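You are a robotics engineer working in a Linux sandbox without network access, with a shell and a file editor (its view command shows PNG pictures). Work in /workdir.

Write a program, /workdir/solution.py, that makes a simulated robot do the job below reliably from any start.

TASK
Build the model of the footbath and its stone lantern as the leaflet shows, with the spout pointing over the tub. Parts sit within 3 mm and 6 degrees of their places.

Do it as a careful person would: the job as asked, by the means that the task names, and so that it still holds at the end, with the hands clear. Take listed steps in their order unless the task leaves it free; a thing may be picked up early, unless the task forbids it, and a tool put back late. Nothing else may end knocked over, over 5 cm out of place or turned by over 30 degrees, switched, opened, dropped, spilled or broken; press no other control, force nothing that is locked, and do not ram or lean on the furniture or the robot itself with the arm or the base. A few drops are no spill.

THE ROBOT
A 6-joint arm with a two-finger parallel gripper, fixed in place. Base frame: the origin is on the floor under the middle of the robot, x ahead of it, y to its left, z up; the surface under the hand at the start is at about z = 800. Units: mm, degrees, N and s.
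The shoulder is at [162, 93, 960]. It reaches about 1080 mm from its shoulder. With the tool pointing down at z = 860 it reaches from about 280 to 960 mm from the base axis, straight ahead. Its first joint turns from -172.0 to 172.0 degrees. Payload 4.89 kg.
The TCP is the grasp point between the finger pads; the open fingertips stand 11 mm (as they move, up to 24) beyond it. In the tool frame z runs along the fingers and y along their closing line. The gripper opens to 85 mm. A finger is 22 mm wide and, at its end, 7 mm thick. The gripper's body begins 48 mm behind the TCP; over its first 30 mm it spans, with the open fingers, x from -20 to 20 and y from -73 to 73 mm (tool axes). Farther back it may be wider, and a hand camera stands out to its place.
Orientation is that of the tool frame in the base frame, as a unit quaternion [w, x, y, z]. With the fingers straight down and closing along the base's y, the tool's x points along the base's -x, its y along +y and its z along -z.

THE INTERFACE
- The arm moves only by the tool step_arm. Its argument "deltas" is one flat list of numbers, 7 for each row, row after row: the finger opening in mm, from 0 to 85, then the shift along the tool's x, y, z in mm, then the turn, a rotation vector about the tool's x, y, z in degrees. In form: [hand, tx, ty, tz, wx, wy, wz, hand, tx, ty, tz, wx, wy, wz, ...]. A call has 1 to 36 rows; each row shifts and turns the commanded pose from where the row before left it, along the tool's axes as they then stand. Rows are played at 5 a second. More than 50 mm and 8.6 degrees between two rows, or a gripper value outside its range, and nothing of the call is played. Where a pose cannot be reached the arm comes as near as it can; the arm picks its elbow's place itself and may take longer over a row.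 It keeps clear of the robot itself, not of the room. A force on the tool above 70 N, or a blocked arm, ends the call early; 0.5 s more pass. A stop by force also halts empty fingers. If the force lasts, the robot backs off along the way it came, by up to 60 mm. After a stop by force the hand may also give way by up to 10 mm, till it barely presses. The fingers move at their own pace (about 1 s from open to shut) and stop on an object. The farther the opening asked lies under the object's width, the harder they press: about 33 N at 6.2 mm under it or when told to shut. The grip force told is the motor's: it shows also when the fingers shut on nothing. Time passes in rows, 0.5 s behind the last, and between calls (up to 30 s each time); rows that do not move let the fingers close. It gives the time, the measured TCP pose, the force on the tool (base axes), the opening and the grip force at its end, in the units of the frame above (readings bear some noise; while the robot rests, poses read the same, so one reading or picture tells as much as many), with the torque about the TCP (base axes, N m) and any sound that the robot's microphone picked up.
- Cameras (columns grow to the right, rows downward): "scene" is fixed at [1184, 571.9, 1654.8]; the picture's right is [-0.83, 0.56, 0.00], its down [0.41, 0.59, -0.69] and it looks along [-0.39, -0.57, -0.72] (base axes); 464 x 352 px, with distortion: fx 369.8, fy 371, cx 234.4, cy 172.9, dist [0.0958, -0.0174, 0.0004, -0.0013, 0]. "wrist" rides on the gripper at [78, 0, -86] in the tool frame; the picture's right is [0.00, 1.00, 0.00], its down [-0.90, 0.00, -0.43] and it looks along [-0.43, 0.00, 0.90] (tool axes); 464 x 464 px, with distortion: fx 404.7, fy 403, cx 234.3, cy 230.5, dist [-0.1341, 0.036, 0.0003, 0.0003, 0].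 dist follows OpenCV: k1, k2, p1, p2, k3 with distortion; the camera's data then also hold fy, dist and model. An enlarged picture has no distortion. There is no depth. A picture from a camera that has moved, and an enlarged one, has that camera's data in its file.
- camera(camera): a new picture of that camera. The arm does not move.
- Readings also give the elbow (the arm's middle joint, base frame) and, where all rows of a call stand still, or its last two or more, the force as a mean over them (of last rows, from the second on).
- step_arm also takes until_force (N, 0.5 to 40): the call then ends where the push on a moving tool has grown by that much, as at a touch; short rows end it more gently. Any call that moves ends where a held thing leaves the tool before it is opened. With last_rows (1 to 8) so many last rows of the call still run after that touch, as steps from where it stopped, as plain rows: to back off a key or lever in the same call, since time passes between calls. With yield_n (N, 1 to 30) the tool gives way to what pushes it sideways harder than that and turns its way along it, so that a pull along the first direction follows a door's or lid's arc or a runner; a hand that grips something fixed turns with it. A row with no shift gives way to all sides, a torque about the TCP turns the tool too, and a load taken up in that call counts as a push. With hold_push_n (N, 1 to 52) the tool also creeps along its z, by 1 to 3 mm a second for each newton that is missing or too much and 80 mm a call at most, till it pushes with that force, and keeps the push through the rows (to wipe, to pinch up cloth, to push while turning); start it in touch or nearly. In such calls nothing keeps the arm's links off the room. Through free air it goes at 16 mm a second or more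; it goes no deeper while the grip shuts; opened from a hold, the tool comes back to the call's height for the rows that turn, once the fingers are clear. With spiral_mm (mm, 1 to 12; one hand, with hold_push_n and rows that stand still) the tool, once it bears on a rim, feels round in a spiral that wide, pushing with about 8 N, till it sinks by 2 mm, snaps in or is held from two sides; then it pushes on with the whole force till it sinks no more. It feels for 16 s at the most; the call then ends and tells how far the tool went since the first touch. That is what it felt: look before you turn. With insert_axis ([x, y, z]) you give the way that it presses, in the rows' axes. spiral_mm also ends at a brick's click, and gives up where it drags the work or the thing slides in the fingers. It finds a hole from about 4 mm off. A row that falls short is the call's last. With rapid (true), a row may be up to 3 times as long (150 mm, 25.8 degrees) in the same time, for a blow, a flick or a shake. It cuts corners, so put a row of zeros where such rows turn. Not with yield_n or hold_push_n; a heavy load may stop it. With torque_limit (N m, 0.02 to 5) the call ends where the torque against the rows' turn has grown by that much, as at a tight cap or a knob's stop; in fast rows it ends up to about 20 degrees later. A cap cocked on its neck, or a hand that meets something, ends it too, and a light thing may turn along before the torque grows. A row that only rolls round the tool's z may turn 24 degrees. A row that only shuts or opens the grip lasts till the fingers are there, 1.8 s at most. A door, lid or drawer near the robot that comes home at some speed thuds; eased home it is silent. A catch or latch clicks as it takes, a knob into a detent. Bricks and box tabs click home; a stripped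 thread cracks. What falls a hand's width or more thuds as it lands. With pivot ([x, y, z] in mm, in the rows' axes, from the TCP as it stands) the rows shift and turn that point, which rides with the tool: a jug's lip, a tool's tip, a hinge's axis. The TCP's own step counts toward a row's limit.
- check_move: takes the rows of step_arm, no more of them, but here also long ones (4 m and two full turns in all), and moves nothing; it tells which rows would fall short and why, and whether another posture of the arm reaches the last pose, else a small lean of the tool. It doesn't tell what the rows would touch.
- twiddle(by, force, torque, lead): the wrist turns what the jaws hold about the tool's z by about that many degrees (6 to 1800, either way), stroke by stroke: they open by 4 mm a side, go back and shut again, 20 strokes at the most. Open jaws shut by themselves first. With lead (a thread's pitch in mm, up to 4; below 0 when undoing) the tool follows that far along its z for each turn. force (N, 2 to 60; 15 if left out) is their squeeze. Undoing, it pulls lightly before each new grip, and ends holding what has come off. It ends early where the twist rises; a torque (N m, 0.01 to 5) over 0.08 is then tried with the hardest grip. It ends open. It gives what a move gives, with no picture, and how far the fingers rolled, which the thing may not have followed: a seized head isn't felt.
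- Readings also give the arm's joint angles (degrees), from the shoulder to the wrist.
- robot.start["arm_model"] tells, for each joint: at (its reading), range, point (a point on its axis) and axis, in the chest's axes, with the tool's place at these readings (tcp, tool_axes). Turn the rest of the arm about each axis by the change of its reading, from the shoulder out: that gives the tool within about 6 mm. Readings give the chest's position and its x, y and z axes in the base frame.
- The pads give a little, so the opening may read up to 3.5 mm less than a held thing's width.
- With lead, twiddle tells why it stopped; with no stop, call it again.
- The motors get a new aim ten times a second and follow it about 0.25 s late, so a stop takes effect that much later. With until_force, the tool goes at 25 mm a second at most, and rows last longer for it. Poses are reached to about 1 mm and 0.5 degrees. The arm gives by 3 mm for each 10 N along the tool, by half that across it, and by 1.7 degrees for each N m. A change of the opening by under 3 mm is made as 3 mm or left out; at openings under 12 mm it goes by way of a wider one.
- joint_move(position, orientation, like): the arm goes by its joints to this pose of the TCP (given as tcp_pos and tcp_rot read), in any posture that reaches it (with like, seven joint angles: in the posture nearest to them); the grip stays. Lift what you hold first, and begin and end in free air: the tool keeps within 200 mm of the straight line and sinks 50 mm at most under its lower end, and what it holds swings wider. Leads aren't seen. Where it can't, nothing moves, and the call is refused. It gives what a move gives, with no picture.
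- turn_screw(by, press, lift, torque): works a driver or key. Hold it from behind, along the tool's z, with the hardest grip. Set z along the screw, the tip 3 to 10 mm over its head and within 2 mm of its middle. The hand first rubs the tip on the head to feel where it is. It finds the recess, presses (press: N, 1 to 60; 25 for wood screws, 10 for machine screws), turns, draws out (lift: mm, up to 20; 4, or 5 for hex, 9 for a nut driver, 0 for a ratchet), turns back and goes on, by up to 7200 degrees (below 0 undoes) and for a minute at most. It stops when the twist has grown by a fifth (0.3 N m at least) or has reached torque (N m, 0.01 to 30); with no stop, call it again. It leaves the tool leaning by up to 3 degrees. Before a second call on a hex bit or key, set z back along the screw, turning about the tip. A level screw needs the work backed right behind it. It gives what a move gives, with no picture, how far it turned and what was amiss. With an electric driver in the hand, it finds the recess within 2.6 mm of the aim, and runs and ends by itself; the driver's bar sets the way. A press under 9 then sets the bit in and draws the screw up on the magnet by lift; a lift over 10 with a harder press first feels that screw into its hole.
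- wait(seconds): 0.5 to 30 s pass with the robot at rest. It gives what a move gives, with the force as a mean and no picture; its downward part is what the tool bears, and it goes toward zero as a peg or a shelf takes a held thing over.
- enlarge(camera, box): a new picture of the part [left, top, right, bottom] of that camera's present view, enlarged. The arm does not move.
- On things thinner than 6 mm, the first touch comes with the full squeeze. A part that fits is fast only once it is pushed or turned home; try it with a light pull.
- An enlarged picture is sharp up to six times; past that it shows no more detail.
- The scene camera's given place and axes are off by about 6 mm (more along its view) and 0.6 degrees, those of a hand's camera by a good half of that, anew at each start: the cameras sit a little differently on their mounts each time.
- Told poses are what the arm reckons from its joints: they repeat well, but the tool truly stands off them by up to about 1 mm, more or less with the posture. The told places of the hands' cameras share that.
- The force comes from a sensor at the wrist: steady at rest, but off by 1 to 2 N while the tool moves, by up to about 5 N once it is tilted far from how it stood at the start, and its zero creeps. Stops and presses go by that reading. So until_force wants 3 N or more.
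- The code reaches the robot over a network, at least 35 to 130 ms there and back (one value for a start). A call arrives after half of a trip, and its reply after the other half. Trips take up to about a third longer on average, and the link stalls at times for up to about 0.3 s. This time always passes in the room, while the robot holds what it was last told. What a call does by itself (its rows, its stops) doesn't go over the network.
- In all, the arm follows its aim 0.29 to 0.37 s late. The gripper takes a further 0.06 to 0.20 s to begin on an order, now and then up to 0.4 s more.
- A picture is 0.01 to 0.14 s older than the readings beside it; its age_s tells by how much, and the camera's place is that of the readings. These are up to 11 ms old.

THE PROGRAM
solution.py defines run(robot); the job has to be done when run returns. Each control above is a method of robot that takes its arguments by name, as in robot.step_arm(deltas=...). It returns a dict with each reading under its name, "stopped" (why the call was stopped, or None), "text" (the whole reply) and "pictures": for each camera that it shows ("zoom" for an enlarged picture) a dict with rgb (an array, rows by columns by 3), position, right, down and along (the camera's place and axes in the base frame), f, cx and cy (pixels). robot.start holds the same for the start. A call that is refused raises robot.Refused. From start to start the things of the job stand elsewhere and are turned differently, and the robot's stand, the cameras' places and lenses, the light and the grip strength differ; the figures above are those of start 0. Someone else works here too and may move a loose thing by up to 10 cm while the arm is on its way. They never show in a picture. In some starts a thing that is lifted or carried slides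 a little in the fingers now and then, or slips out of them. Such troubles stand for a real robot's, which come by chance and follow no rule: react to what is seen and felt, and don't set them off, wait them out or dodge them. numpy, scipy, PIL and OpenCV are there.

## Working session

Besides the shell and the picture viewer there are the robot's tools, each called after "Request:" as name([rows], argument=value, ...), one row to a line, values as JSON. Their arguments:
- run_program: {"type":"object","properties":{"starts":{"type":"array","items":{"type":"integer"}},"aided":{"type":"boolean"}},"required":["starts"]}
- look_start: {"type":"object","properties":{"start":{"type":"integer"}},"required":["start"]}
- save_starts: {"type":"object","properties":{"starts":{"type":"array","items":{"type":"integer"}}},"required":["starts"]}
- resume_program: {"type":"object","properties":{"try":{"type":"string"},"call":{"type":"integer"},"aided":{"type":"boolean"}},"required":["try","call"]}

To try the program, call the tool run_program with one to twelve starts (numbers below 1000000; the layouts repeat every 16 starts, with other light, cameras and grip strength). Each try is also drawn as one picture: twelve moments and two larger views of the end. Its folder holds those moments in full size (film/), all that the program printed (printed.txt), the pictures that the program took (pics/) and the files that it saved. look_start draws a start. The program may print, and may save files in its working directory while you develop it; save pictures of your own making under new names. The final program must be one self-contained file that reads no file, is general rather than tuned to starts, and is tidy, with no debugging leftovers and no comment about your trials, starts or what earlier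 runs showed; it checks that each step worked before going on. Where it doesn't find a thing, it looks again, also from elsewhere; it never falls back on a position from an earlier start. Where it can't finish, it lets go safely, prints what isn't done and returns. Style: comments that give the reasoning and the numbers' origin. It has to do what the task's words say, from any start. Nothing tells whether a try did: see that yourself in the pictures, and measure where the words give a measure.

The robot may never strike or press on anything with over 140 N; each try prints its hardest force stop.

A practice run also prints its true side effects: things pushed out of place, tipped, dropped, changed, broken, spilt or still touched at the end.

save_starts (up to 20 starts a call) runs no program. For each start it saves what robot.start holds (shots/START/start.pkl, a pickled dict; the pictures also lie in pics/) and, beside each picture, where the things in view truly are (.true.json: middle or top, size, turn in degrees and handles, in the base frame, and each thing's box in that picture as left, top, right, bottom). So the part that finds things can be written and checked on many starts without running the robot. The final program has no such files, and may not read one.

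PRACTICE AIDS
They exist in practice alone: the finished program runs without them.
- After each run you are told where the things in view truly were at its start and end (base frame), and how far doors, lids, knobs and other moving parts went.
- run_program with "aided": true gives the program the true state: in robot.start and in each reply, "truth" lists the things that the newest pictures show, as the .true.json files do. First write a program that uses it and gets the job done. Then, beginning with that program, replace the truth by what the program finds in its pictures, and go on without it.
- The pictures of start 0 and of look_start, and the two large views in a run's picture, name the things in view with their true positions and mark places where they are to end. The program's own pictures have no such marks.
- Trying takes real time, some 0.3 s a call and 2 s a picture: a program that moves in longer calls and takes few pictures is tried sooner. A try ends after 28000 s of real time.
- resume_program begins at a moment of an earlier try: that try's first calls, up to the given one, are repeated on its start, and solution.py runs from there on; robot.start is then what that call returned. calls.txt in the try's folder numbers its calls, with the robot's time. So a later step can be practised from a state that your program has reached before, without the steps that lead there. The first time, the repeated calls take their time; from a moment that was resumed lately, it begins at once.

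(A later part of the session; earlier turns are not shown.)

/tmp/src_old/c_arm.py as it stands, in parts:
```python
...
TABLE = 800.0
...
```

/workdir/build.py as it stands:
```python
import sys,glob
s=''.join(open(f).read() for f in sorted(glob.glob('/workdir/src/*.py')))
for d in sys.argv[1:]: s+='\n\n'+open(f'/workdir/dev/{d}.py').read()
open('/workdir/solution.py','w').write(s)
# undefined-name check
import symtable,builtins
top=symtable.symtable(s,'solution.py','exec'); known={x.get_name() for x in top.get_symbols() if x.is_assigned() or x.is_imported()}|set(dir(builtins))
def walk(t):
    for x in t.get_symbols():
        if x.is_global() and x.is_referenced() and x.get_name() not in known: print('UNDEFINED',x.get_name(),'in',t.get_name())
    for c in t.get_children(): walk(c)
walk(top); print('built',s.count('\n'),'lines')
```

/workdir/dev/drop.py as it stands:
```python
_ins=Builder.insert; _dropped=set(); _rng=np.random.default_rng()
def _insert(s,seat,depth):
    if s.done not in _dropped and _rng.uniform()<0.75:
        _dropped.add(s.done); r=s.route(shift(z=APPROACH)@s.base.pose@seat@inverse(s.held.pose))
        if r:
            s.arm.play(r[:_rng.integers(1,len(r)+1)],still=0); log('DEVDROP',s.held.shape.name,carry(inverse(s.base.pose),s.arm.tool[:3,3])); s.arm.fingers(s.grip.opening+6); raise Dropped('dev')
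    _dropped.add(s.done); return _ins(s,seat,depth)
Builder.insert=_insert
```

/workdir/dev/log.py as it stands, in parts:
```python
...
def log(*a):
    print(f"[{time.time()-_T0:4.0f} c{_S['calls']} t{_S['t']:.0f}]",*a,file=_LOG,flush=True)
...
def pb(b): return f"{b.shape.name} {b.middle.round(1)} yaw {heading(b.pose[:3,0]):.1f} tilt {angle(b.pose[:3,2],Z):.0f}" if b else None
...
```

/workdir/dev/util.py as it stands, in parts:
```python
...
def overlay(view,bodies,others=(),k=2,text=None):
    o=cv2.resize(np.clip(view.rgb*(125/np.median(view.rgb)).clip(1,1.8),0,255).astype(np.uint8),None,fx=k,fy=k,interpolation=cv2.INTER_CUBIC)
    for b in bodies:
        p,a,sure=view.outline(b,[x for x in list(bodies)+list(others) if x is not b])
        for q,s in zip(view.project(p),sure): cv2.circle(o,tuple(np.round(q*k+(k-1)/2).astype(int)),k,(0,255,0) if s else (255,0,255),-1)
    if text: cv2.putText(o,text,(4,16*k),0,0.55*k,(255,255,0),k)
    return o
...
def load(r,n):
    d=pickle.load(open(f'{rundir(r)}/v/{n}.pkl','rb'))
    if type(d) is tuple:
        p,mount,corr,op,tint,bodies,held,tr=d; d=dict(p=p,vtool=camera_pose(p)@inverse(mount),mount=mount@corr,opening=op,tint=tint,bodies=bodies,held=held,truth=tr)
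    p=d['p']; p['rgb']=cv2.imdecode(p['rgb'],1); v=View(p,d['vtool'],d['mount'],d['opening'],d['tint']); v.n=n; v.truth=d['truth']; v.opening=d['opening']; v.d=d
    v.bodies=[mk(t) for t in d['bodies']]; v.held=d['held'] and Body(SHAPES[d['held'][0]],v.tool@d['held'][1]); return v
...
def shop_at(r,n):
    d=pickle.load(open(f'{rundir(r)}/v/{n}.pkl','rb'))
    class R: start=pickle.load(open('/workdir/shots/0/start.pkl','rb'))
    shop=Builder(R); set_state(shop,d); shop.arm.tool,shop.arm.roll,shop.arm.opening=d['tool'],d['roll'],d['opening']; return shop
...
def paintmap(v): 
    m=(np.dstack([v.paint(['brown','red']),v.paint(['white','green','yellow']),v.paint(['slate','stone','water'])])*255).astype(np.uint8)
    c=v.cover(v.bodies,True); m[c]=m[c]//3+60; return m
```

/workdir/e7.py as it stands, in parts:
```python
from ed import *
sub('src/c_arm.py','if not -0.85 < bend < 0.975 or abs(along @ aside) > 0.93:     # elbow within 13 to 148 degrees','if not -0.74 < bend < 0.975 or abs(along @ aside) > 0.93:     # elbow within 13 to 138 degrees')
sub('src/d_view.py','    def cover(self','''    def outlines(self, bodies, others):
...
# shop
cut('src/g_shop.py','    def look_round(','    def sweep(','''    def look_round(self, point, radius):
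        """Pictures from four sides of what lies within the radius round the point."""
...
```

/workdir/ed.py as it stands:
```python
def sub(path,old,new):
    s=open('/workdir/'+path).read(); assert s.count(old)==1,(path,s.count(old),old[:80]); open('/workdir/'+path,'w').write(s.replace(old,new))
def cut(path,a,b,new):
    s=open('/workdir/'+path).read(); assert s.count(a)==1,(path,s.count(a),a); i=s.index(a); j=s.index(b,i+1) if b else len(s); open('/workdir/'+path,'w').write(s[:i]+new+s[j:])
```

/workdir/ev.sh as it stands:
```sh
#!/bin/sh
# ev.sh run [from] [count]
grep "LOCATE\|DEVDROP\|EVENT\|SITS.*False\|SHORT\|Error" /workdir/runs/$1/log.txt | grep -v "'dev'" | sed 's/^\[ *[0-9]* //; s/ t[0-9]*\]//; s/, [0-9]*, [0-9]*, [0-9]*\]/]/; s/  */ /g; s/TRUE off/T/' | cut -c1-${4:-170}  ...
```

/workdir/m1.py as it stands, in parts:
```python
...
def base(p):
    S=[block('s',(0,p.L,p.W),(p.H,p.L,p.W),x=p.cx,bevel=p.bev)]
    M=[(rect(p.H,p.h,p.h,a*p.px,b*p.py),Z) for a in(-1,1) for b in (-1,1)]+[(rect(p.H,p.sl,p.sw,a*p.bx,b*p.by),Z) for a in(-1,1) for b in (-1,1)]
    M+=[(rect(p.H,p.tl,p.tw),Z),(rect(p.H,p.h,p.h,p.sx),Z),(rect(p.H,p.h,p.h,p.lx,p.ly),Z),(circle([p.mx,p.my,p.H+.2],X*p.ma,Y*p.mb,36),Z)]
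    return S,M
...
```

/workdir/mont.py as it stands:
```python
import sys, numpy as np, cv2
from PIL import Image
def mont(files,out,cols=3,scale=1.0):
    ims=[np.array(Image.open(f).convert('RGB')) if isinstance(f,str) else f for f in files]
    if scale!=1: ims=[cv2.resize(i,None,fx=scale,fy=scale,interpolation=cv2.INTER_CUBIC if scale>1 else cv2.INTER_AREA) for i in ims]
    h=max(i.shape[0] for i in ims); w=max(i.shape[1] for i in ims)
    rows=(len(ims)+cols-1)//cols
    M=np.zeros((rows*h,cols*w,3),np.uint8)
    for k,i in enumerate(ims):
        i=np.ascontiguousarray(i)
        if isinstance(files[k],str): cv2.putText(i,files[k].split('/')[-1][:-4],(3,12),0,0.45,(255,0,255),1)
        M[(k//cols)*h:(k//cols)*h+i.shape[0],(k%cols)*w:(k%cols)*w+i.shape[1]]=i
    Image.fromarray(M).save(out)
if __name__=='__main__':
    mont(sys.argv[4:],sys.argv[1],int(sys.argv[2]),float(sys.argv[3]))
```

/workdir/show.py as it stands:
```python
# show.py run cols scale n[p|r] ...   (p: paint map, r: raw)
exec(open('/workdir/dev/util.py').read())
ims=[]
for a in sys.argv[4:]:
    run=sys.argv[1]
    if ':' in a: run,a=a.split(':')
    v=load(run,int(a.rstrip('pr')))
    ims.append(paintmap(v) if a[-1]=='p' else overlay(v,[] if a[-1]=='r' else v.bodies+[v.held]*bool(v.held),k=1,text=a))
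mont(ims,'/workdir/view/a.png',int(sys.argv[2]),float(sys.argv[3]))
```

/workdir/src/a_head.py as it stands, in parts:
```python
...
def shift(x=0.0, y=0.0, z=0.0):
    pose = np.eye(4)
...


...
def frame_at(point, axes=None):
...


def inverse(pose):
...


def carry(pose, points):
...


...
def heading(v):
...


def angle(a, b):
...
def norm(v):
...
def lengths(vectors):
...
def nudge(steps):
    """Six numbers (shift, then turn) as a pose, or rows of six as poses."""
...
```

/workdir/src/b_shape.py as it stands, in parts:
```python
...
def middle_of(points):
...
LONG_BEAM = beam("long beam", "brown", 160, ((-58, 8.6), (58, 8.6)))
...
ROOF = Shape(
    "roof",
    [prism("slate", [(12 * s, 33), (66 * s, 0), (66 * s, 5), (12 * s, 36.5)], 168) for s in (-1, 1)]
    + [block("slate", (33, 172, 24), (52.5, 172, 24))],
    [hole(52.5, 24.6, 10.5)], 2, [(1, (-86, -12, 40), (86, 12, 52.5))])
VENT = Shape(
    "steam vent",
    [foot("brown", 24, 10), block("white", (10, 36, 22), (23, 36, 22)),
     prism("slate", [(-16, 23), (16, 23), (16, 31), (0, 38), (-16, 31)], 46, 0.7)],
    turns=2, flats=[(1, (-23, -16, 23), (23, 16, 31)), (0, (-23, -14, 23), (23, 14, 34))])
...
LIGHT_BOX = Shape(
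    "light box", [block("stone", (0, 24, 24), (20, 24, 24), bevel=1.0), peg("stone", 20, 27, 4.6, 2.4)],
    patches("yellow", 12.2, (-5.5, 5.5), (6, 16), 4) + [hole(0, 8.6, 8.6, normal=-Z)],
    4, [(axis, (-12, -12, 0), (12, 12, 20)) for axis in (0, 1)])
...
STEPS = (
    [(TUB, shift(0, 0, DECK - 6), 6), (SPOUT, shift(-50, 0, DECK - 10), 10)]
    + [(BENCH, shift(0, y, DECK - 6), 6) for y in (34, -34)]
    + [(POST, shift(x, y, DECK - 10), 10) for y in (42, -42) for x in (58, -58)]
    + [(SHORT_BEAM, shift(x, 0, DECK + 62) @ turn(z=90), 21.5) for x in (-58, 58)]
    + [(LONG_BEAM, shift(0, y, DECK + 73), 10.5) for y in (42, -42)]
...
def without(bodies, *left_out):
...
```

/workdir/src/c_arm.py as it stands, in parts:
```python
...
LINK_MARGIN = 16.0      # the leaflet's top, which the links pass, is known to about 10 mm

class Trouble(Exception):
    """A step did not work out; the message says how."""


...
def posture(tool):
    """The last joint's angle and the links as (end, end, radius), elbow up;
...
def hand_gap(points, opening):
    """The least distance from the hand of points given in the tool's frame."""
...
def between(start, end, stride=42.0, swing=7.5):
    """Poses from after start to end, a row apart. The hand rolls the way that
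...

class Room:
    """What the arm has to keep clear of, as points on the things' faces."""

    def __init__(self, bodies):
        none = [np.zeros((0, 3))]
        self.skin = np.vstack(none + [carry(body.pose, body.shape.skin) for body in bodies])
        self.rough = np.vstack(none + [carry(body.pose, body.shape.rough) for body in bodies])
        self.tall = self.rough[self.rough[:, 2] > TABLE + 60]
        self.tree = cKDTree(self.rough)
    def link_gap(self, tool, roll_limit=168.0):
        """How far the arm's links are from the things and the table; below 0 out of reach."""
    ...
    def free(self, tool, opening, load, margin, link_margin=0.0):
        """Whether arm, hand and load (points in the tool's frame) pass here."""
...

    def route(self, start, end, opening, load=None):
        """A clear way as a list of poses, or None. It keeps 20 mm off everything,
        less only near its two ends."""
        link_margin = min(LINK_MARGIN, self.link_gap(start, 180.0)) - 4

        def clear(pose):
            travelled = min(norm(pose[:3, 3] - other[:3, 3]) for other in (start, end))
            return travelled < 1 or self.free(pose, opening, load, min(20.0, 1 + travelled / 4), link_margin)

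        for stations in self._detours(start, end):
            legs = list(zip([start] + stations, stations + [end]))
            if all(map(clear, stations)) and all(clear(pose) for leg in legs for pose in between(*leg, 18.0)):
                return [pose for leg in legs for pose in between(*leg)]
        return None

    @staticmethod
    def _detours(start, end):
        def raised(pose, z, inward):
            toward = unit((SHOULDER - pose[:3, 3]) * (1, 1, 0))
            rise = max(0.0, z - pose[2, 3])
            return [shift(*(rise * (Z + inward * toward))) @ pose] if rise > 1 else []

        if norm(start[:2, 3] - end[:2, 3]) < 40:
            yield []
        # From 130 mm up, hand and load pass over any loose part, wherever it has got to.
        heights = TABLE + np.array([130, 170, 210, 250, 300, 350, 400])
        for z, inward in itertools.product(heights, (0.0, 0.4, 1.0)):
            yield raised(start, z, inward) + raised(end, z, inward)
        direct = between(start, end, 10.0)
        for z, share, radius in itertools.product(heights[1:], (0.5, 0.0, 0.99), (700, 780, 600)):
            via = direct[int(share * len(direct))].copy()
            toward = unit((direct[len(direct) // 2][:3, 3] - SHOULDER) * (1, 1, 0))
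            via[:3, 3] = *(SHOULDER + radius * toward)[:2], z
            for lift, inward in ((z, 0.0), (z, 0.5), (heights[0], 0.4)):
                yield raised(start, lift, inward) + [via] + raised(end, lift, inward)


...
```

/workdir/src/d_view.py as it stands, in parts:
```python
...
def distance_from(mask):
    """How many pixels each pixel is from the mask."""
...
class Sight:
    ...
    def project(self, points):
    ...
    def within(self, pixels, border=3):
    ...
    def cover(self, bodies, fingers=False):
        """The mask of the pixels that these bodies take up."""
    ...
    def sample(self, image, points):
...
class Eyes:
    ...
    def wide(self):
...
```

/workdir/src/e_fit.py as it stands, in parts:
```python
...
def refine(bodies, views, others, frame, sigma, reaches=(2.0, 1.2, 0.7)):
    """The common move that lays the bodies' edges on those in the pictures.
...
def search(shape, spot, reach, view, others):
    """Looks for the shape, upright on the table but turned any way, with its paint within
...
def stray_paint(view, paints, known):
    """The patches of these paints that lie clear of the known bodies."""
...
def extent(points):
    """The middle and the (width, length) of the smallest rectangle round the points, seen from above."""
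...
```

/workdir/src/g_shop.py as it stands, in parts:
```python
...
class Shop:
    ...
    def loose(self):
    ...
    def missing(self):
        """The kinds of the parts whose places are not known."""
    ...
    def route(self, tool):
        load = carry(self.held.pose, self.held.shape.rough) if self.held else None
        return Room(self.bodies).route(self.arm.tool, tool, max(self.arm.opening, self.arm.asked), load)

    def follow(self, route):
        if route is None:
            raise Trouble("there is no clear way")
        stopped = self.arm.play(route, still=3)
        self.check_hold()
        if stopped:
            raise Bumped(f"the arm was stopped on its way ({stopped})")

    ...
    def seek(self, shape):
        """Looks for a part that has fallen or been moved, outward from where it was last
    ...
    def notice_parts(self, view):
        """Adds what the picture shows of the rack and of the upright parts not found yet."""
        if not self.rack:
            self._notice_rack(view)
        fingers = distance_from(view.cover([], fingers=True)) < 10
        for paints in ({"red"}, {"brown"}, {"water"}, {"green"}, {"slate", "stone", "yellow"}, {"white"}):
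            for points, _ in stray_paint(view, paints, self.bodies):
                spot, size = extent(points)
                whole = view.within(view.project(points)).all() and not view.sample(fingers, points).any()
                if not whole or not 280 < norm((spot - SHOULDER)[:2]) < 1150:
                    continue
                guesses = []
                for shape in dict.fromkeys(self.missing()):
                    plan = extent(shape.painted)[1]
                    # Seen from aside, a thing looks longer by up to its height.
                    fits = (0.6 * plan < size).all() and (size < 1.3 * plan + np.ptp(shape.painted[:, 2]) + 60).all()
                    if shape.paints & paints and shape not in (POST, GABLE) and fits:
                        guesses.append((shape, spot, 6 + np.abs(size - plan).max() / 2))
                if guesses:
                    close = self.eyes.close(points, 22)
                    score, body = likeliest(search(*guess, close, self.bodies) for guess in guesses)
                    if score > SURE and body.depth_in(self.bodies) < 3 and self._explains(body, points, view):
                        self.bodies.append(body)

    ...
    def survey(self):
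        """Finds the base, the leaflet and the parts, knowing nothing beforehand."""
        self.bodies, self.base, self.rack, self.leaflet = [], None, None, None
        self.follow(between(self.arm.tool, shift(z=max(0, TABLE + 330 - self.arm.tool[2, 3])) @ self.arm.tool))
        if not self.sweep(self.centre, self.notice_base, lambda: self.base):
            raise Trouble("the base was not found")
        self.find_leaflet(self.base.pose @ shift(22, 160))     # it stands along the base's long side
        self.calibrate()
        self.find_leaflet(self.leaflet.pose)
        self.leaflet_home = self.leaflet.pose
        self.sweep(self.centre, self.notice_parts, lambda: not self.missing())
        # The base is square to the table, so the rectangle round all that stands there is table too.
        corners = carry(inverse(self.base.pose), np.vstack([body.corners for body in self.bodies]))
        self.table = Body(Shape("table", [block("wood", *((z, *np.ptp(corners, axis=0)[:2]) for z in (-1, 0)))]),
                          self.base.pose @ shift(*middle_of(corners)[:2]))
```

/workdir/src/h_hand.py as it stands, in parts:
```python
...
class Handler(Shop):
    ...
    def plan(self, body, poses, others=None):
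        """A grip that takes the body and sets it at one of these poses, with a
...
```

```bash
cd /workdir; export OMP_NUM_THREADS=1 OPENBLAS_NUM_THREADS=1; awk '/STEP 18/{f=1} f' runs/032_start109/log.txt | grep -v "face" | sed 's/^\[ *[0-9]* //; s/ t[0-9]*\]//; s/  */ /g' | cut -c1-190 | head -14; echo; awk '/STEP 16/{f=1} /STEP 17/{f=0} f' runs/032_start104/log.txt | grep "plan\|EVENT\|took" | sed 's/^\[ *[0-9]* //; s/ t[0-9]*\]//; s/  */ /g' | cut -c1-190 | head; echo; for d in runs/030_* runs/032_*; do echo -n "$(basename $d): "; grep -B3 -m1 "STEP 0" $d/log.txt | grep -o "missing [0-9]*" | tail -1 | tr '\n' ' '; grep -m1 "STEP 0" $d/log.txt | cut -c1-20 | tr '\n' ' '; done; echo; awk '/STEP 0/{exit} 1' runs/032_start97/log.txt | grep search | tail -12 | cut -c18-150
```

```text
c413 STEP 18 light box
c413 plan light box [ 663. -246.6 813.5] yaw 22.2 tilt 0 w 24.0 at [ 2.53 0. 29.25] lean [7, 7] cost 1.19 rolls [126, 86] 2.6s
c415 track v165 0.06 light box [ 654.7 -250.4 813.5] yaw 18.3 tilt 0 moved [-8.31 -3.82 0. ] 
c415 EVENT Trouble('it is no longer where it was')
c416 step_arm 6 {'until_force': 15} -> - tcp [ 671.5 -243.5 909.1] F [ 0.39 -0.41 0.54] op 31.9 
c416 STEP 18 light box
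c427 LOCATE light box [ 609. -258. 802.] [167, 168, 169, 170] 0.79 light box [ 612.1 -258.9 813.5] yaw 30.5 tilt 0 7.8s
c427 plan light box [ 612.1 -258.9 813.5] yaw 30.5 tilt 0 w 24.0 at [ 8.3 0. 30.03] lean [23, 22] cost 1.34 rolls [122, 92] 1.8s
c427 EVENT Trouble('there is no clear way')
c428 step_arm 6 {'until_force': 15} -> - tcp [ 664.2 -359.4 960.4] F [ 1.23 -0.19 -0.79] op 31.9 
c428 STEP 18 light box
c428 EVENT Trouble('there is no clear way')
c428 STEP 18 light box
c428 EVENT Trouble('there is no clear way')

c400 EVENT slide 361.0
c412 plan steam vent [ 822.7 -445.4 819. ] yaw 142.9 tilt 0 w 46.0 at [ 0. 0. 40.14] lean [0, 0] cost 1.31 rolls [88, 156] 0.4s
c414 plan steam vent [ 822.3 -445. 819.1] yaw 142.8 tilt 0 w 46.0 at [ 0. 0. 40.14] lean [0, 0] cost 1.31 rolls [88, 156] 0.3s
c419 took; opening 46.1 held vs grip [ 0.42 0. 1. -0. 0.25 -0. ]
c419 EVENT Trouble('there is no clear way')
c420 EVENT park steam vent [ 686.1 -270.6 819. ] yaw 150.0 tilt 0
c427 plan steam vent [ 685.8 -270.4 819. ] yaw 149.9 tilt 0 w 46.0 at [ 0. 0. 40.14] lean [0, 0] cost 1.31 rolls [85, 156] 0.3s
c429 plan steam vent [ 686. -270. 819.] yaw 149.9 tilt 0 w 46.0 at [ 0. 0. 40.14] lean [0, 0] cost 1.31 rolls [85, 156] 0.3s
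c434 took; opening 46.1 held vs grip [ 0.14 0. -0.06 0. -0.25 0. ]

030_start100: missing 2 [  74 c56 t89] STEP  030_start102: missing 1 [  93 c70 t116] STEP 030_start105: missing 1 [  64 c49 t70] STEP  030_start111: missing 1 [  81 c66 t102] STEP 030_start96: missing 2 [  65 c49 t72] STEP  030_start99: [  68 c51 t78] STEP  032_start101: missing 1 [  78 c60 t87] STEP  032_start103: missing 1 [ 107 c79 t130] STEP 032_start104: missing 2 [  83 c53 t88] STEP  032_start106: missing 1 [  89 c55 t86] STEP  032_start107: missing 2 [  73 c51 t72] STEP  032_start108: missing 1 [  78 c58 t88] STEP  032_start109: missing 1 [  66 c50 t71] STEP  032_start110: missing 1 [  85 c59 t90] STEP  032_start97: missing 1 [ 172 c133 t232] STE 032_start98: missing 2 [  71 c51 t71] STEP  
search v19 stone pillar [ 834. -115.] 14 -> 0.28  0.2s
search v19 light box [ 834. -115.] 9 -> 0.98 light box [ 835.1 -115.2  813.5] yaw 60.6 tilt 0 0.1s
search v19 stone hat [ 834. -115.] 10 -> 0.23  0.1s
search v21 bench [877. 157.] 28 -> 0.41 bench [874.5 176.7 812.5] yaw 101.5 tilt 0 0.3s
search v21 short beam [877. 157.] 7 -> 1.00 short beam [876.1 156.5 805.5] yaw 101.5 tilt 0 0.3s
search v22 long beam [884. 341.] 7 -> 0.86 long beam [883.4 341.8 805.5] yaw 93.3 tilt 0 0.1s
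search v24 bench [ 561. -425.] 7 -> 0.99 bench [ 562.2 -423.   812.5] yaw 63.0 tilt 0 0.2s
search v25 stone pillar [ 490. -274.] 10 -> 0.95 stone pillar [ 492.6 -276.   822.8] yaw 74.3 tilt 0 0.1s
search v28 long beam [711. 500.] 8 -> 0.96 long beam [712.5 499.2 805.5] yaw 27.0 tilt 0 0.1s
search v31 stone hat [ 809. -537.] 7 -> 0.96 stone hat [ 809.3 -536.6  813.5] yaw 43.4 tilt 0 0.1s
  search v59 long beam [839. 402.] 7 -> 0.96 long beam [838.9 400.2 805.5] yaw 90.3 tilt 0 0.2s
  search v73 roof [614. 340.] 19 -> 0.80 roof [609.6 333.5 826.3] yaw 92.0 tilt 0 0.4s
```

```bash
cd /workdir && export OMP_NUM_THREADS=1 OPENBLAS_NUM_THREADS=1; cat > t25.py <<'EOF'
exec(open('dev/util.py').read())
def why(room,tool,op,load=None):
    p=posture(tool); return f"pos {tool[:3,3].round()} lean {angle(tool[:3,2],-Z):.0f} roll {p and round(p[0])} link {room.link_gap(tool,180):.0f} hand {hand_gap(carry(inverse(tool),room.rough),op):.0f}"
def show(shop,end,op):
    room=Room(shop.bodies); s=shop.arm.tool
    print('start',why(room,s,op)); print('end',why(room,end,op))
    for p in between(s,end,60,20): print('   ',why(room,p,op))
    for z in (50,100,200): print(' up',why(room,shift(z=z)@s,op),'|',why(room,shift(z=z)@end,op))
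    t=time.time(); r=shop.route(end); print(r and len(r),time.time()-t)
shop=shop_at('032_start109','c428'); b=[x for x in shop.loose() if x.shape is LIGHT_BOX][0]
g,_=shop.plan(b,[shop.base.pose@STEPS[18][1]@l for l in b.shape.likes]); show(shop,b.pose@g.pose@shift(z=-50),32)
shop=shop_at('032_start104','c419')
ends=[shift(z=50)@shop.base.pose@STEPS[16][1]@l@inverse(shop.held.pose) for l in VENT.likes]
show(shop,max(ends,key=lambda e:posture(e)[0]),46)
EOF
python3 t25.py
```

```text
start pos [ 664. -359.  960.] lean 44 roll 43 link 23 hand 25
end pos [ 636. -245.  876.] lean 23 roll 124 link 44 hand 6
    pos [ 659. -337.  944.] lean 36 roll 60 link 75 hand 25
    pos [ 653. -314.  927.] lean 28 roll 76 link 98 hand 25
    pos [ 647. -291.  910.] lean 23 roll 92 link 93 hand 25
    pos [ 641. -268.  893.] lean 20 roll 108 link 77 hand 25
    pos [ 636. -245.  876.] lean 23 roll 124 link 44 hand 6
 up pos [ 664. -359. 1010.] lean 44 roll None link -inf hand 25 | pos [ 636. -245.  926.] lean 23 roll 124 link 71 hand 11
 up pos [ 664. -359. 1060.] lean 44 roll None link -inf hand 25 | pos [ 636. -245.  976.] lean 23 roll 124 link 98 hand 25
 up pos [ 664. -359. 1160.] lean 44 roll None link -inf hand 25 | pos [ 636. -245. 1076.] lean 23 roll 124 link 98 hand 25
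None 1.1904692649841309
start pos [ 822. -444.  890.] lean 0 roll 88 link 18 hand 25
end pos [ 625. -111. 1027.] lean 0 roll 156 link 98 hand 25
    pos [ 794. -397.  909.] lean 0 roll 97 link 13 hand 25
    pos [ 766. -349.  929.] lean 0 roll 106 link 22 hand 25
    pos [ 738. -302.  949.] lean 0 roll 116 link 39 hand 25
    pos [ 710. -254.  968.] lean 0 roll 125 link 58 hand 25
    pos [ 682. -206.  988.] lean 0 roll 135 link 78 hand 25
    pos [ 654. -159. 1008.] lean 0 roll 145 link 98 hand 25
    pos [ 625. -111. 1027.] lean 0 roll 156 link 98 hand 25
 up pos [ 822. -444.  940.] lean 0 roll 88 link 19 hand 25 | pos [ 625. -111. 1077.] lean 0 roll 156 link 98 hand 25
 up pos [ 822. -444.  990.] lean 0 roll None link -inf hand 25 | pos [ 625. -111. 1127.] lean 0 roll 156 link 98 hand 25
 up pos [ 822. -444. 1090.] lean 0 roll None link -inf hand 25 | pos [ 625. -111. 1227.] lean 0 roll 156 link 98 hand 25
None 0.5285496711730957
```

```bash
cd /workdir && export OMP_NUM_THREADS=1 OPENBLAS_NUM_THREADS=1; cat > e8.py <<'EOF'
from ed import *
cut('src/c_arm.py','    def route(self, start, end','    @staticmethod\n    def _detours','''    def route(self, start, end, opening, load=None, tight=False):
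        """A clear way as a list of poses, or None. It keeps 20 mm off everything, less only
        near its two ends. A tight way keeps half of that, and may wind."""
        link_margin = min(LINK_MARGIN, self.link_gap(start, 180.0)) - 4

        def clear(pose):
            from_ends = pose[:3, 3] - (start[:3, 3], end[:3, 3])
            travelled = lengths(from_ends).min()
            if pose[2, 3] < TABLE + TRAVEL_HEIGHT - 1 and lengths(from_ends[:, :2]).min() > 90:
                return False
            return travelled < 1 or self.free(pose, opening, load, min(20.0, 1 + travelled / 4) / (1 + tight), link_margin)

        def passable(*stations):
            return all(map(clear, stations)) and all(clear(pose) for pose in through(stations, 18.0))

        ways = self._windings(start, end, passable) if tight else self._detours(start, end)
        return next((through([start, *way, end]) for way in ways if passable(start, *way, end)), None)

    @staticmethod
    def _windings(start, end, passable):
        """Grows a tree of random steps from each end, and yields the ways on which the two meet."""
        random, trees = np.random.default_rng(0), ([[start]], [[end]])
        for side in (0, 1) * 300:
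            branch = trees[side][random.integers(len(trees[side]))]
            step = nudge(random.normal((0, 0, 20, 0, 0, 0), (35, 35, 35, 8, 8, 15)))
            pose = frame_at(branch[-1][:3, 3] + step[:3, 3], step @ branch[-1])
            if passable(branch[-1], pose):
                trees[side].append(branch + [pose])
                if passable(trees[0][-1][-1], trees[1][-1][-1]):
                    yield trees[0][-1][1:] + trees[1][-1][:0:-1]

''')
sub('src/c_arm.py','''        # From 130 mm up, hand and load pass over any loose part, wherever it has got to.
        heights = TABLE + np.array([130, 170,''','''        heights = TABLE + np.array([TRAVEL_HEIGHT, 170,''')
sub('src/c_arm.py','''

class Trouble(''','''TRAVEL_HEIGHT = 130.0   # from here up, hand and load pass over any loose part, wherever it has got to


class Trouble(''')
sub('src/c_arm.py','''class Room:''','''def through(stations, stride=42.0):
    return [pose for leg in zip(stations, stations[1:]) for pose in between(*leg, stride)]


class Room:''')
cut('src/g_shop.py','        return Room(self.bodies).route(','    def follow','''        find = partial(Room(self.bodies).route, self.arm.tool, tool, max(self.arm.opening, self.arm.asked), load)
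        return find() or find(tight=True)

''')
EOF
python3 e8.py; sed -n 1,16p src/c_arm.py; python3 t25.py | grep -v pos; grep "search.*roof" runs/032_start97/log.txt | cut -c18-150; grep -h "search.*roof" runs/03[02]*/log.txt | grep -o -- "-> 0.[4-9][0-9]" | tr -d '>\n-'
```

```text
# ---------------------------------------------------------------- the arm

# Lengths as robot.start["arm_model"] tells them.
SHOULDER = np.array([60.0, 0.0, 960.0])     # on the first joint's axis
UPPER_ARM, FOREARM, WRIST_ASIDE, WRIST_LINK, WRIST_TO_TCP = 425.0, 392.0, 134.0, 100.0, 242.1
DOWN = turn(y=180)
LINK_MARGIN = 16.0      # the leaflet's top, which the links pass, is known to about 10 mm
TRAVEL_HEIGHT = 130.0   # from here up, hand and load pass over any loose part, wherever it has got to


class Trouble(Exception):
    """A step did not work out; the message says how."""


13 1.2284929752349854
12 0.6241617202758789
  search v73 roof [614. 340.] 19 -> 0.80 roof [609.6 333.5 826.3] yaw 92.0 tilt 0 0.4s
 0.87 0.59 0.76 0.90 0.78 0.89 0.79 0.83 0.86 0.93 0.76 0.90 0.78 0.73 0.87 0.80 0.79
```

```bash
cd /workdir && export OMP_NUM_THREADS=1 OPENBLAS_NUM_THREADS=1; cat > t25.py <<'EOF'
exec(open('dev/util.py').read())
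ims=[]; P=np.array([[610,332,827.]])
for n in range(12,73):
    v=load('032_start97',n)
    if 'dist' in v.d['p'] and v.within(v.project(P),20)[0]:
        out=[]
        fingers = distance_from(v.cover([], fingers=True)) < 10
        for points,_ in stray_paint(v,{"slate","stone","yellow"},v.bodies):
            spot,size=extent(points)
            if norm((spot-P[0])[:2])<120: out.append((spot[:2].round(),size.round(),bool(v.within(v.project(points)).all()), not v.sample(fingers, points).any()))
        print(n,v.project(P).round(),out); ims+=[overlay(v,[],k=1,text=str(n)),paintmap(v)]
mont(ims[:12],'view/a.png',4,.55)
EOF
python3 t25.py
```

```text
12 [[125. 431.]] [(array([614., 339.]), array([130., 193.]), False, False)]
26 [[253.  66.]] [(array([612., 288.]), array([134., 272.]), False, True)]
27 [[388. 205.]] [(array([612., 330.]), array([134., 180.]), False, True)]
41 [[105. 307.]] [(array([613., 331.]), array([131., 174.]), True, False)]
42 [[ 34. 438.]] [(array([572., 307.]), array([ 64., 126.]), False, False)]
49 [[333. 436.]] [(array([616., 334.]), array([133., 178.]), False, False)]
52 [[188. 109.]] [(array([612., 279.]), array([135., 311.]), False, True)]
65 [[102. 333.]] [(array([613., 333.]), array([131., 179.]), True, False)]
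72 [[210. 349.]] [(array([614., 340.]), array([132., 198.]), True, True)]
```

View /workdir/view/a.png

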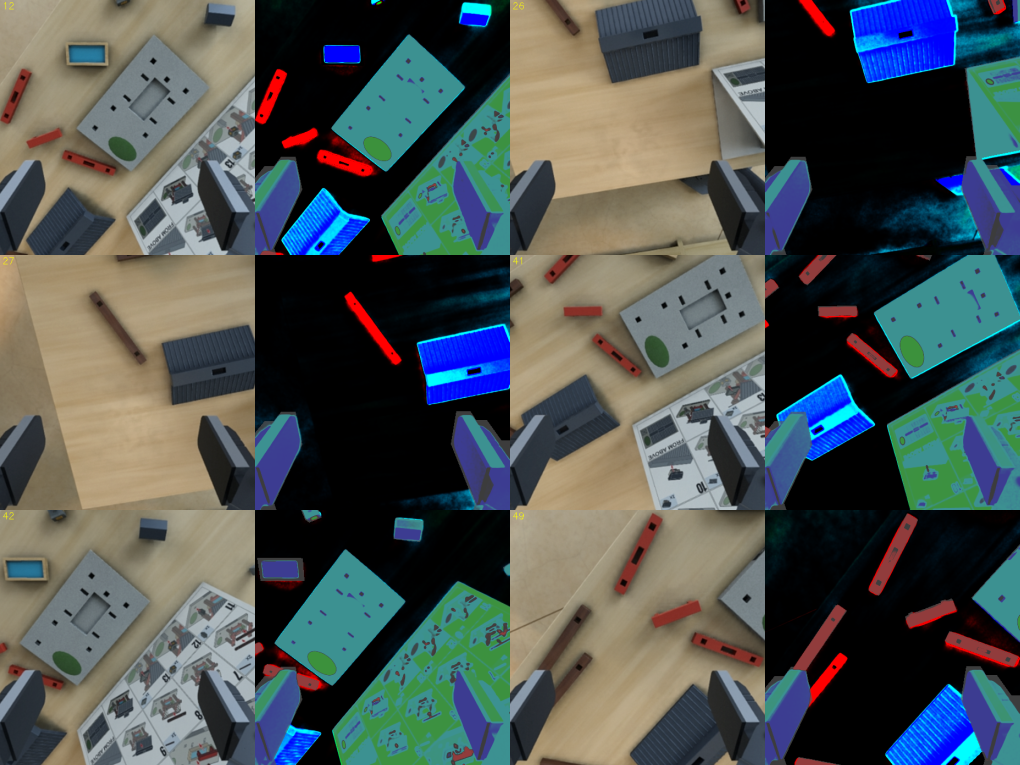

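```bash
cd /workdir && export OMP_NUM_THREADS=1 OPENBLAS_NUM_THREADS=1; cat > e8.py <<'EOF'
from ed import *
sub('src/g_shop.py','''                if not whole or not 280''','''                # Cut off, one part could pass for another; only the roof is over 100 mm wide.
                if not (whole or size[0] > 100) or not 280''')
sub('src/g_shop.py','''                          self.base.pose @ shift(*middle_of(corners)[:2]))
''','''                          self.base.pose @ shift(*middle_of(corners)[:2]))
        for shape in self.missing():
            self.seek(shape)
''')
EOF
python3 e8.py; cat > t25.py <<'EOF'
exec(open('dev/util.py').read())
for n in (12,26,27,41,42,49,52,65):
    v=load('032_start97',n)
    for points,_ in stray_paint(v,{"slate","stone","yellow"},v.bodies):
        spot,size=extent(points); plan=extent(ROOF.painted)[1]
        if size[0]>100 and (0.6 * plan < size).all() and (size < 1.3 * plan + 52 + 60).all():
            s,b=search(ROOF,spot,6 + np.abs(size - plan).max() / 2,v,v.bodies); print(n,spot.round(),round(s,2),pb(b))
EOF
python3 t25.py; for s in 97 98 104 107 110; do ./ev.sh 032_start$s 1 30 150 | grep LOCATE; done; python3 stats.py 032 | cut -c1-200
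```

```text
12 [614. 339. 812.] 0.62 roof [611.4 334.3 826.3] yaw 91.9 tilt 0
26 [612. 288. 812.] 0.58 roof [609.6 331.9 826.3] yaw 92.0 tilt 0
27 [612. 330. 812.] 0.77 roof [608.7 331.6 826.3] yaw 91.8 tilt 0
41 [613. 331. 812.] 0.63 roof [610.6 333.8 826.3] yaw 92.0 tilt 0
49 [616. 334. 812.] 0.78 roof [609.6 335.9 826.3] yaw 91.9 tilt 0
52 [612. 279. 812.] 0.7 roof [609.9 332.5 826.2] yaw 91.7 tilt 0
65 [613. 333. 812.] 0.77 roof [610.5 333.3 826.3] yaw 92.0 tilt 0
c153 LOCATE tub [676. -11. 818.] [77] 0.85 tub [675.4 -11. 820.4] yaw 89.7 tilt 0 T [-0.4 -1. -0.4] tilt 0 (mine 0) 5.5s
c407 LOCATE long beam [854. 336. 802.] [175] 0.97 long beam [854.1 335.1 805.5] yaw -81.5 tilt 180 T [-0.1 -1.1 -0.5] tilt 0 (mine 180) 7.3s
c416 LOCATE light box [ 545. -220. 802.] [165] 0.85 light box [ 546.6 -219.8 813.5] yaw 34.8 tilt 0 5.0s
c107 LOCATE bench [769. -60. 802.] [50] 0.89 bench [769.1 -55.4 812.5] yaw -68.2 tilt 0 T [-0.1 -0.6 0.5] tilt 0 (mine 0) 5.0s
c322 LOCATE long beam [862. 464. 802.] [134] 0.99 long beam [863.3 461.5 805.5] yaw -103.1 tilt 180 T [ 0.7 -0.5 -0.5] tilt 0 (mine 180) 2.5s
c377 LOCATE steam vent [ 684. -240. 802.] [155] 0.96 steam vent [ 687.2 -241. 820. ] yaw -80.8 tilt 69 3.5s
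c132 LOCATE bench [ 769. -212. 802.] [61] 0.88 bench [ 770.1 -209.7 812.5] yaw -58.8 tilt 0 T [-0.1 -0.3 0.5] tilt 0 (mine 0) 5.2s
tub sup [0.96, 0.98, 0.98, 0.98, 0.98] | direct 9 (-0.3, 0.8) felt 0 [] | 
spout sup [0.73, 0.93, 0.95, 0.96, 0.96] | direct 6 (-0.3, 0.4) felt 4 0.3 | 
bench sup [0.96, 0.96, 0.97, 0.97, 0.98] | direct 17 (-0.6, 0.9) felt 3 -0.3 | 
post sup [0.87, 0.94, 0.95, 0.96, 0.96] | direct 32 (-0.4, 0.9) felt 8 0.5 | 
short beam sup [0.95, 0.96, 0.97, 0.97, 0.97] | direct 20 (-0.1, 1.9) felt 0 [] | 
long beam sup [0.92, 0.93, 0.93, 0.94, 0.94] | direct 30 (-0.5, 0.7) felt 0 [] | 
gable sup [0.85, 0.98, 0.98, 0.98, 0.98] | direct 20 (-0.6, 0.8) felt 0 [] | 
roof sup [0.71, 0.87, 0.87, 0.89, 0.89] | direct 5 (-0.5, 1.2) felt 3 0.4 | 4.7 5.8 4.3 4.2 5.7 5.8 6.1 -0.4 / 5.4 4.7 5.5 5.5 5.2 5.7 -0.4
steam vent sup [0.88, 0.91, 0.92, 0.93, 0.95] | direct 10 (0.4, 1.2) felt 0 [] | 
stone pillar sup [0.9, 0.91, 0.92, 0.92, 0.93] | direct 4 (0.2, 1.2) felt 6 1.6 | 
light box sup [0.74, 0.92, 0.95, 0.95, 0.96] | direct 9 (0.1, 1.3) felt 0 [] | 
stone hat sup [0.85, 0.87, 0.88, 0.89, 0.89] | direct 9 (-0.1, 1.1) felt 0 [] | 
```

```bash
cd /workdir && export OMP_NUM_THREADS=1 OPENBLAS_NUM_THREADS=1; cat > t25.py <<'EOF'
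exec(open('dev/util.py').read()); import re,os
for d in sorted(glob.glob('runs/03[02]_*')):
    r=os.path.basename(d); L=open(d+'/log.txt').read()
    if 'SITS' not in L[L.find('STEP 15'):] or 'roof True' not in L: continue
    n=int(re.findall(r'SITS v(\d+) long beam',L[:L.find('STEP 15')])[-1]); v=load(r,n)
    ridge=[b for b in v.bodies if b.seat is not None and b.shape is LONG_BEAM and b.seat[2,3]>110][0]; base=v.bodies[0]
    mv=refine([ridge],[v],without(v.bodies,ridge),frame_at(ridge.middle),(1,1,0.05,0.02,0.02,1))
    m=int(re.findall(r'SITS v(\d+) roof',L)[-1]); seg=L[L.find('STEP 15'):L.find('roof True')]
    k=int(re.findall(r'inhand v(\d+)',seg)[-1]); h=load(r,k); B=h.bodies[0].pose
    tc=[np.array(x.split(),float) for x in re.findall(r"4\} -> stopped.*?tcp \[(.*?)\]",seg)]
    pos=frame_at(tc[-1],h.tool)@h.d['held'][1]
    yaw=lambda p:(heading(p[:3,0])+90)%180-90
    a=inverse(B)@mv@ridge.pose; b=inverse(B)@pos
    print(r[4:],'ridge',a[:2,3],'%.2f'%yaw(a),'| roof in at',b[:2,3],'%.2f'%yaw(b),'| fails',' '.join('(%.1f %.1f)'%tuple((inverse(B)@frame_at(t,h.tool)@h.d['held'][1])[:2,3]) for t in tc[:-1][:8]))
EOF
python3 t25.py
```

```text
start100 ridge [-0.23  0.44] -0.01 | roof in at [-0.18 -0.42] -0.17 | fails (-0.6 -0.7) (2.2 -0.7) (-0.9 -0.3) (1.6 -1.2) (1.7 0.8) (0.3 -1.6) (0.3 0.6) (3.9 0.0)
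start102 ridge [0.08 0.17] -0.01 | roof in at [-0.3   0.01] -0.03 | fails 
start105 ridge [0.01 0.03] 0.06 | roof in at [ 0.81 -0.93] -0.24 | fails 
start96 ridge [-0.15 -0.05] -0.16 | roof in at [-1.06 -0.68] -0.22 | fails 
start99 ridge [ 0.34 -0.74] -0.11 | roof in at [ 2.16 -0.64] -0.05 | fails (-0.3 0.1) (-0.6 -0.3)
start101 ridge [-0.28  0.04] -0.10 | roof in at [ 0.74 -0.21] 0.13 | fails 
start103 ridge [-0.24 -0.18] -0.11 | roof in at [-0.52  0.27] 0.00 | fails (0.3 -0.0)
start104 ridge [-0.04 -0.01] -0.08 | roof in at [-0.86  0.33] -0.18 | fails (0.1 0.0) (-0.1 -1.0) (0.9 -0.4) (-0.3 0.3) (0.2 -1.1) (0.5 1.2) (1.7 -1.2)
start106 ridge [-0.31 -0.37] -0.01 | roof in at [-0.14  0.43] -0.19 | fails 
start107 ridge [-0.01 -0.07] -0.12 | roof in at [-0.52  0.36] -0.07 | fails 
start108 ridge [0.11 0.18] 0.14 | roof in at [-0.34 -0.13] 0.12 | fails 
start109 ridge [-0.57  0.38] -0.10 | roof in at [-0.84  0.33] 0.32 | fails (-0.0 -0.1) (0.8 0.3) (-1.3 -0.3) (0.9 -1.0) (0.8 0.8) (-0.0 -1.2)
start110 ridge [-0.04 -0.16] 0.20 | roof in at [-0.6  -0.63] 0.28 | fails 
start97 ridge [ 0.38 -0.47] -0.08 | roof in at [-0.71 -0.54] -0.20 | fails (-0.2 -0.7)
start98 ridge [-0.09  0.31] -0.07 | roof in at [ 0.81 -0.33] 0.06 | fails (-0.4 -0.6)
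```

```bash
cd /workdir && export OMP_NUM_THREADS=1 OPENBLAS_NUM_THREADS=1; cat > t25.py <<'EOF'
exec(open('dev/util.py').read()); import re,os
for d in sorted(glob.glob('runs/03[02]_*')):
    r=os.path.basename(d); L=open(d+'/log.txt').read()
    if 'roof True' not in L: continue
    seg=L[L.rfind('STEP 15'):L.find('roof True')]
    ks=[int(k) for k in re.findall(r'inhand v(\d+)',seg)][1:]; tc=[np.array(x.split(),float) for x in re.findall(r"4\} -> stopped.*?tcp \[(.*?)\]",seg)]
    out=[]
    for k,t in zip(ks,tc):
        h=pickle.load(open(f'{d}/v/{k}.pkl','rb')); B=h['bodies'][0][1]; T=frame_at(t,h['vtool'])
        o=(carry(T@h['held'][1],(0,0,33))-B[:3,3])@T[:3,:3]; out.append('(%.1f %.1f)'%tuple(o[:2]))
    print(r[9:],'ok',out[-1],'tcp',((t-B[:3,3])@T[:3,:3])[:2].round(1),'fails',*out[:-1])
EOF
python3 t25.py; n=$(awk '/STEP 15/{f=1} f' runs/032_start104/log.txt | grep -o "inhand v[0-9]*" | sed -n 2p | tr -dc 0-9); python3 show.py 032_start104 3 0.8 $((n-4)) $((n-3)) $n
```

```text
100 ok (-0.2 1.0) tcp [-0.3  1. ] fails
102 ok (2.1 0.3) tcp [1.5 0.3] fails
105 ok (2.6 0.6) tcp [2.4 0.6] fails
96 ok (-1.7 0.5) tcp [-2.1  0.8] fails
99 ok (3.6 0.6) tcp [3.3 0.8] fails (0.4 0.3) (0.1 0.6)
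101 ok (15.3 -0.2) tcp [16.2 -0.4] fails
103 ok (-0.0 -1.0) tcp [ 0.9 -0.8] fails (0.2 0.9)
104 ok (-0.3 -0.5) tcp [-0.1 -0.2] fails (-0.1 0.6) (0.1 1.0) (0.3 -0.9) (-0.1 -1.5) (0.1 0.5) (1.2 -0.6) (2.4 0.9)
106 ok (2.1 -0.9) tcp [ 2.1 -0.7] fails
107 ok (-0.4 0.6) tcp [-0.4  0.4] fails
108 ok (0.8 -0.1) tcp [-0.1 -0.1] fails
109 ok (0.6 0.9) tcp [-0.9  0.6] fails (-0.3 0.2) (-1.1 0.8) (1.0 0.2) (-1.2 -0.4) (-1.9 2.5) (-0.2 -0.5)
110 ok (0.9 -0.6) tcp [ 0.6 -0.5] fails
97 ok (-1.0 -0.0) tcp [ 0.5 -0. ] fails (-1.0 0.4)
98 ok (-1.0 -1.0) tcp [-0.1 -0.9] fails (-1.0 -0.6)
```

View /workdir/view/a.png

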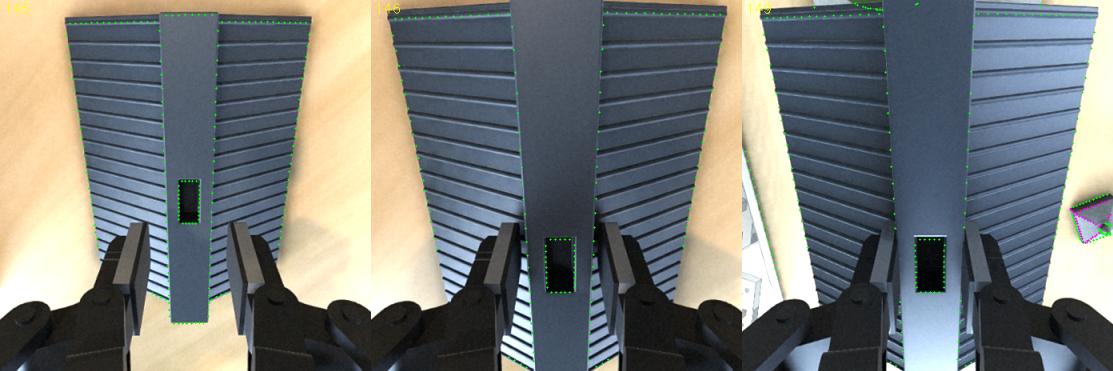

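```bash
cd /workdir && sed -i 's/_rng.uniform()<0.75/_rng.uniform()<(0.6 if s.done>14 else 0.22)/' dev/drop.py && python3 build.py log drop
```

```text
built 2243 lines
```

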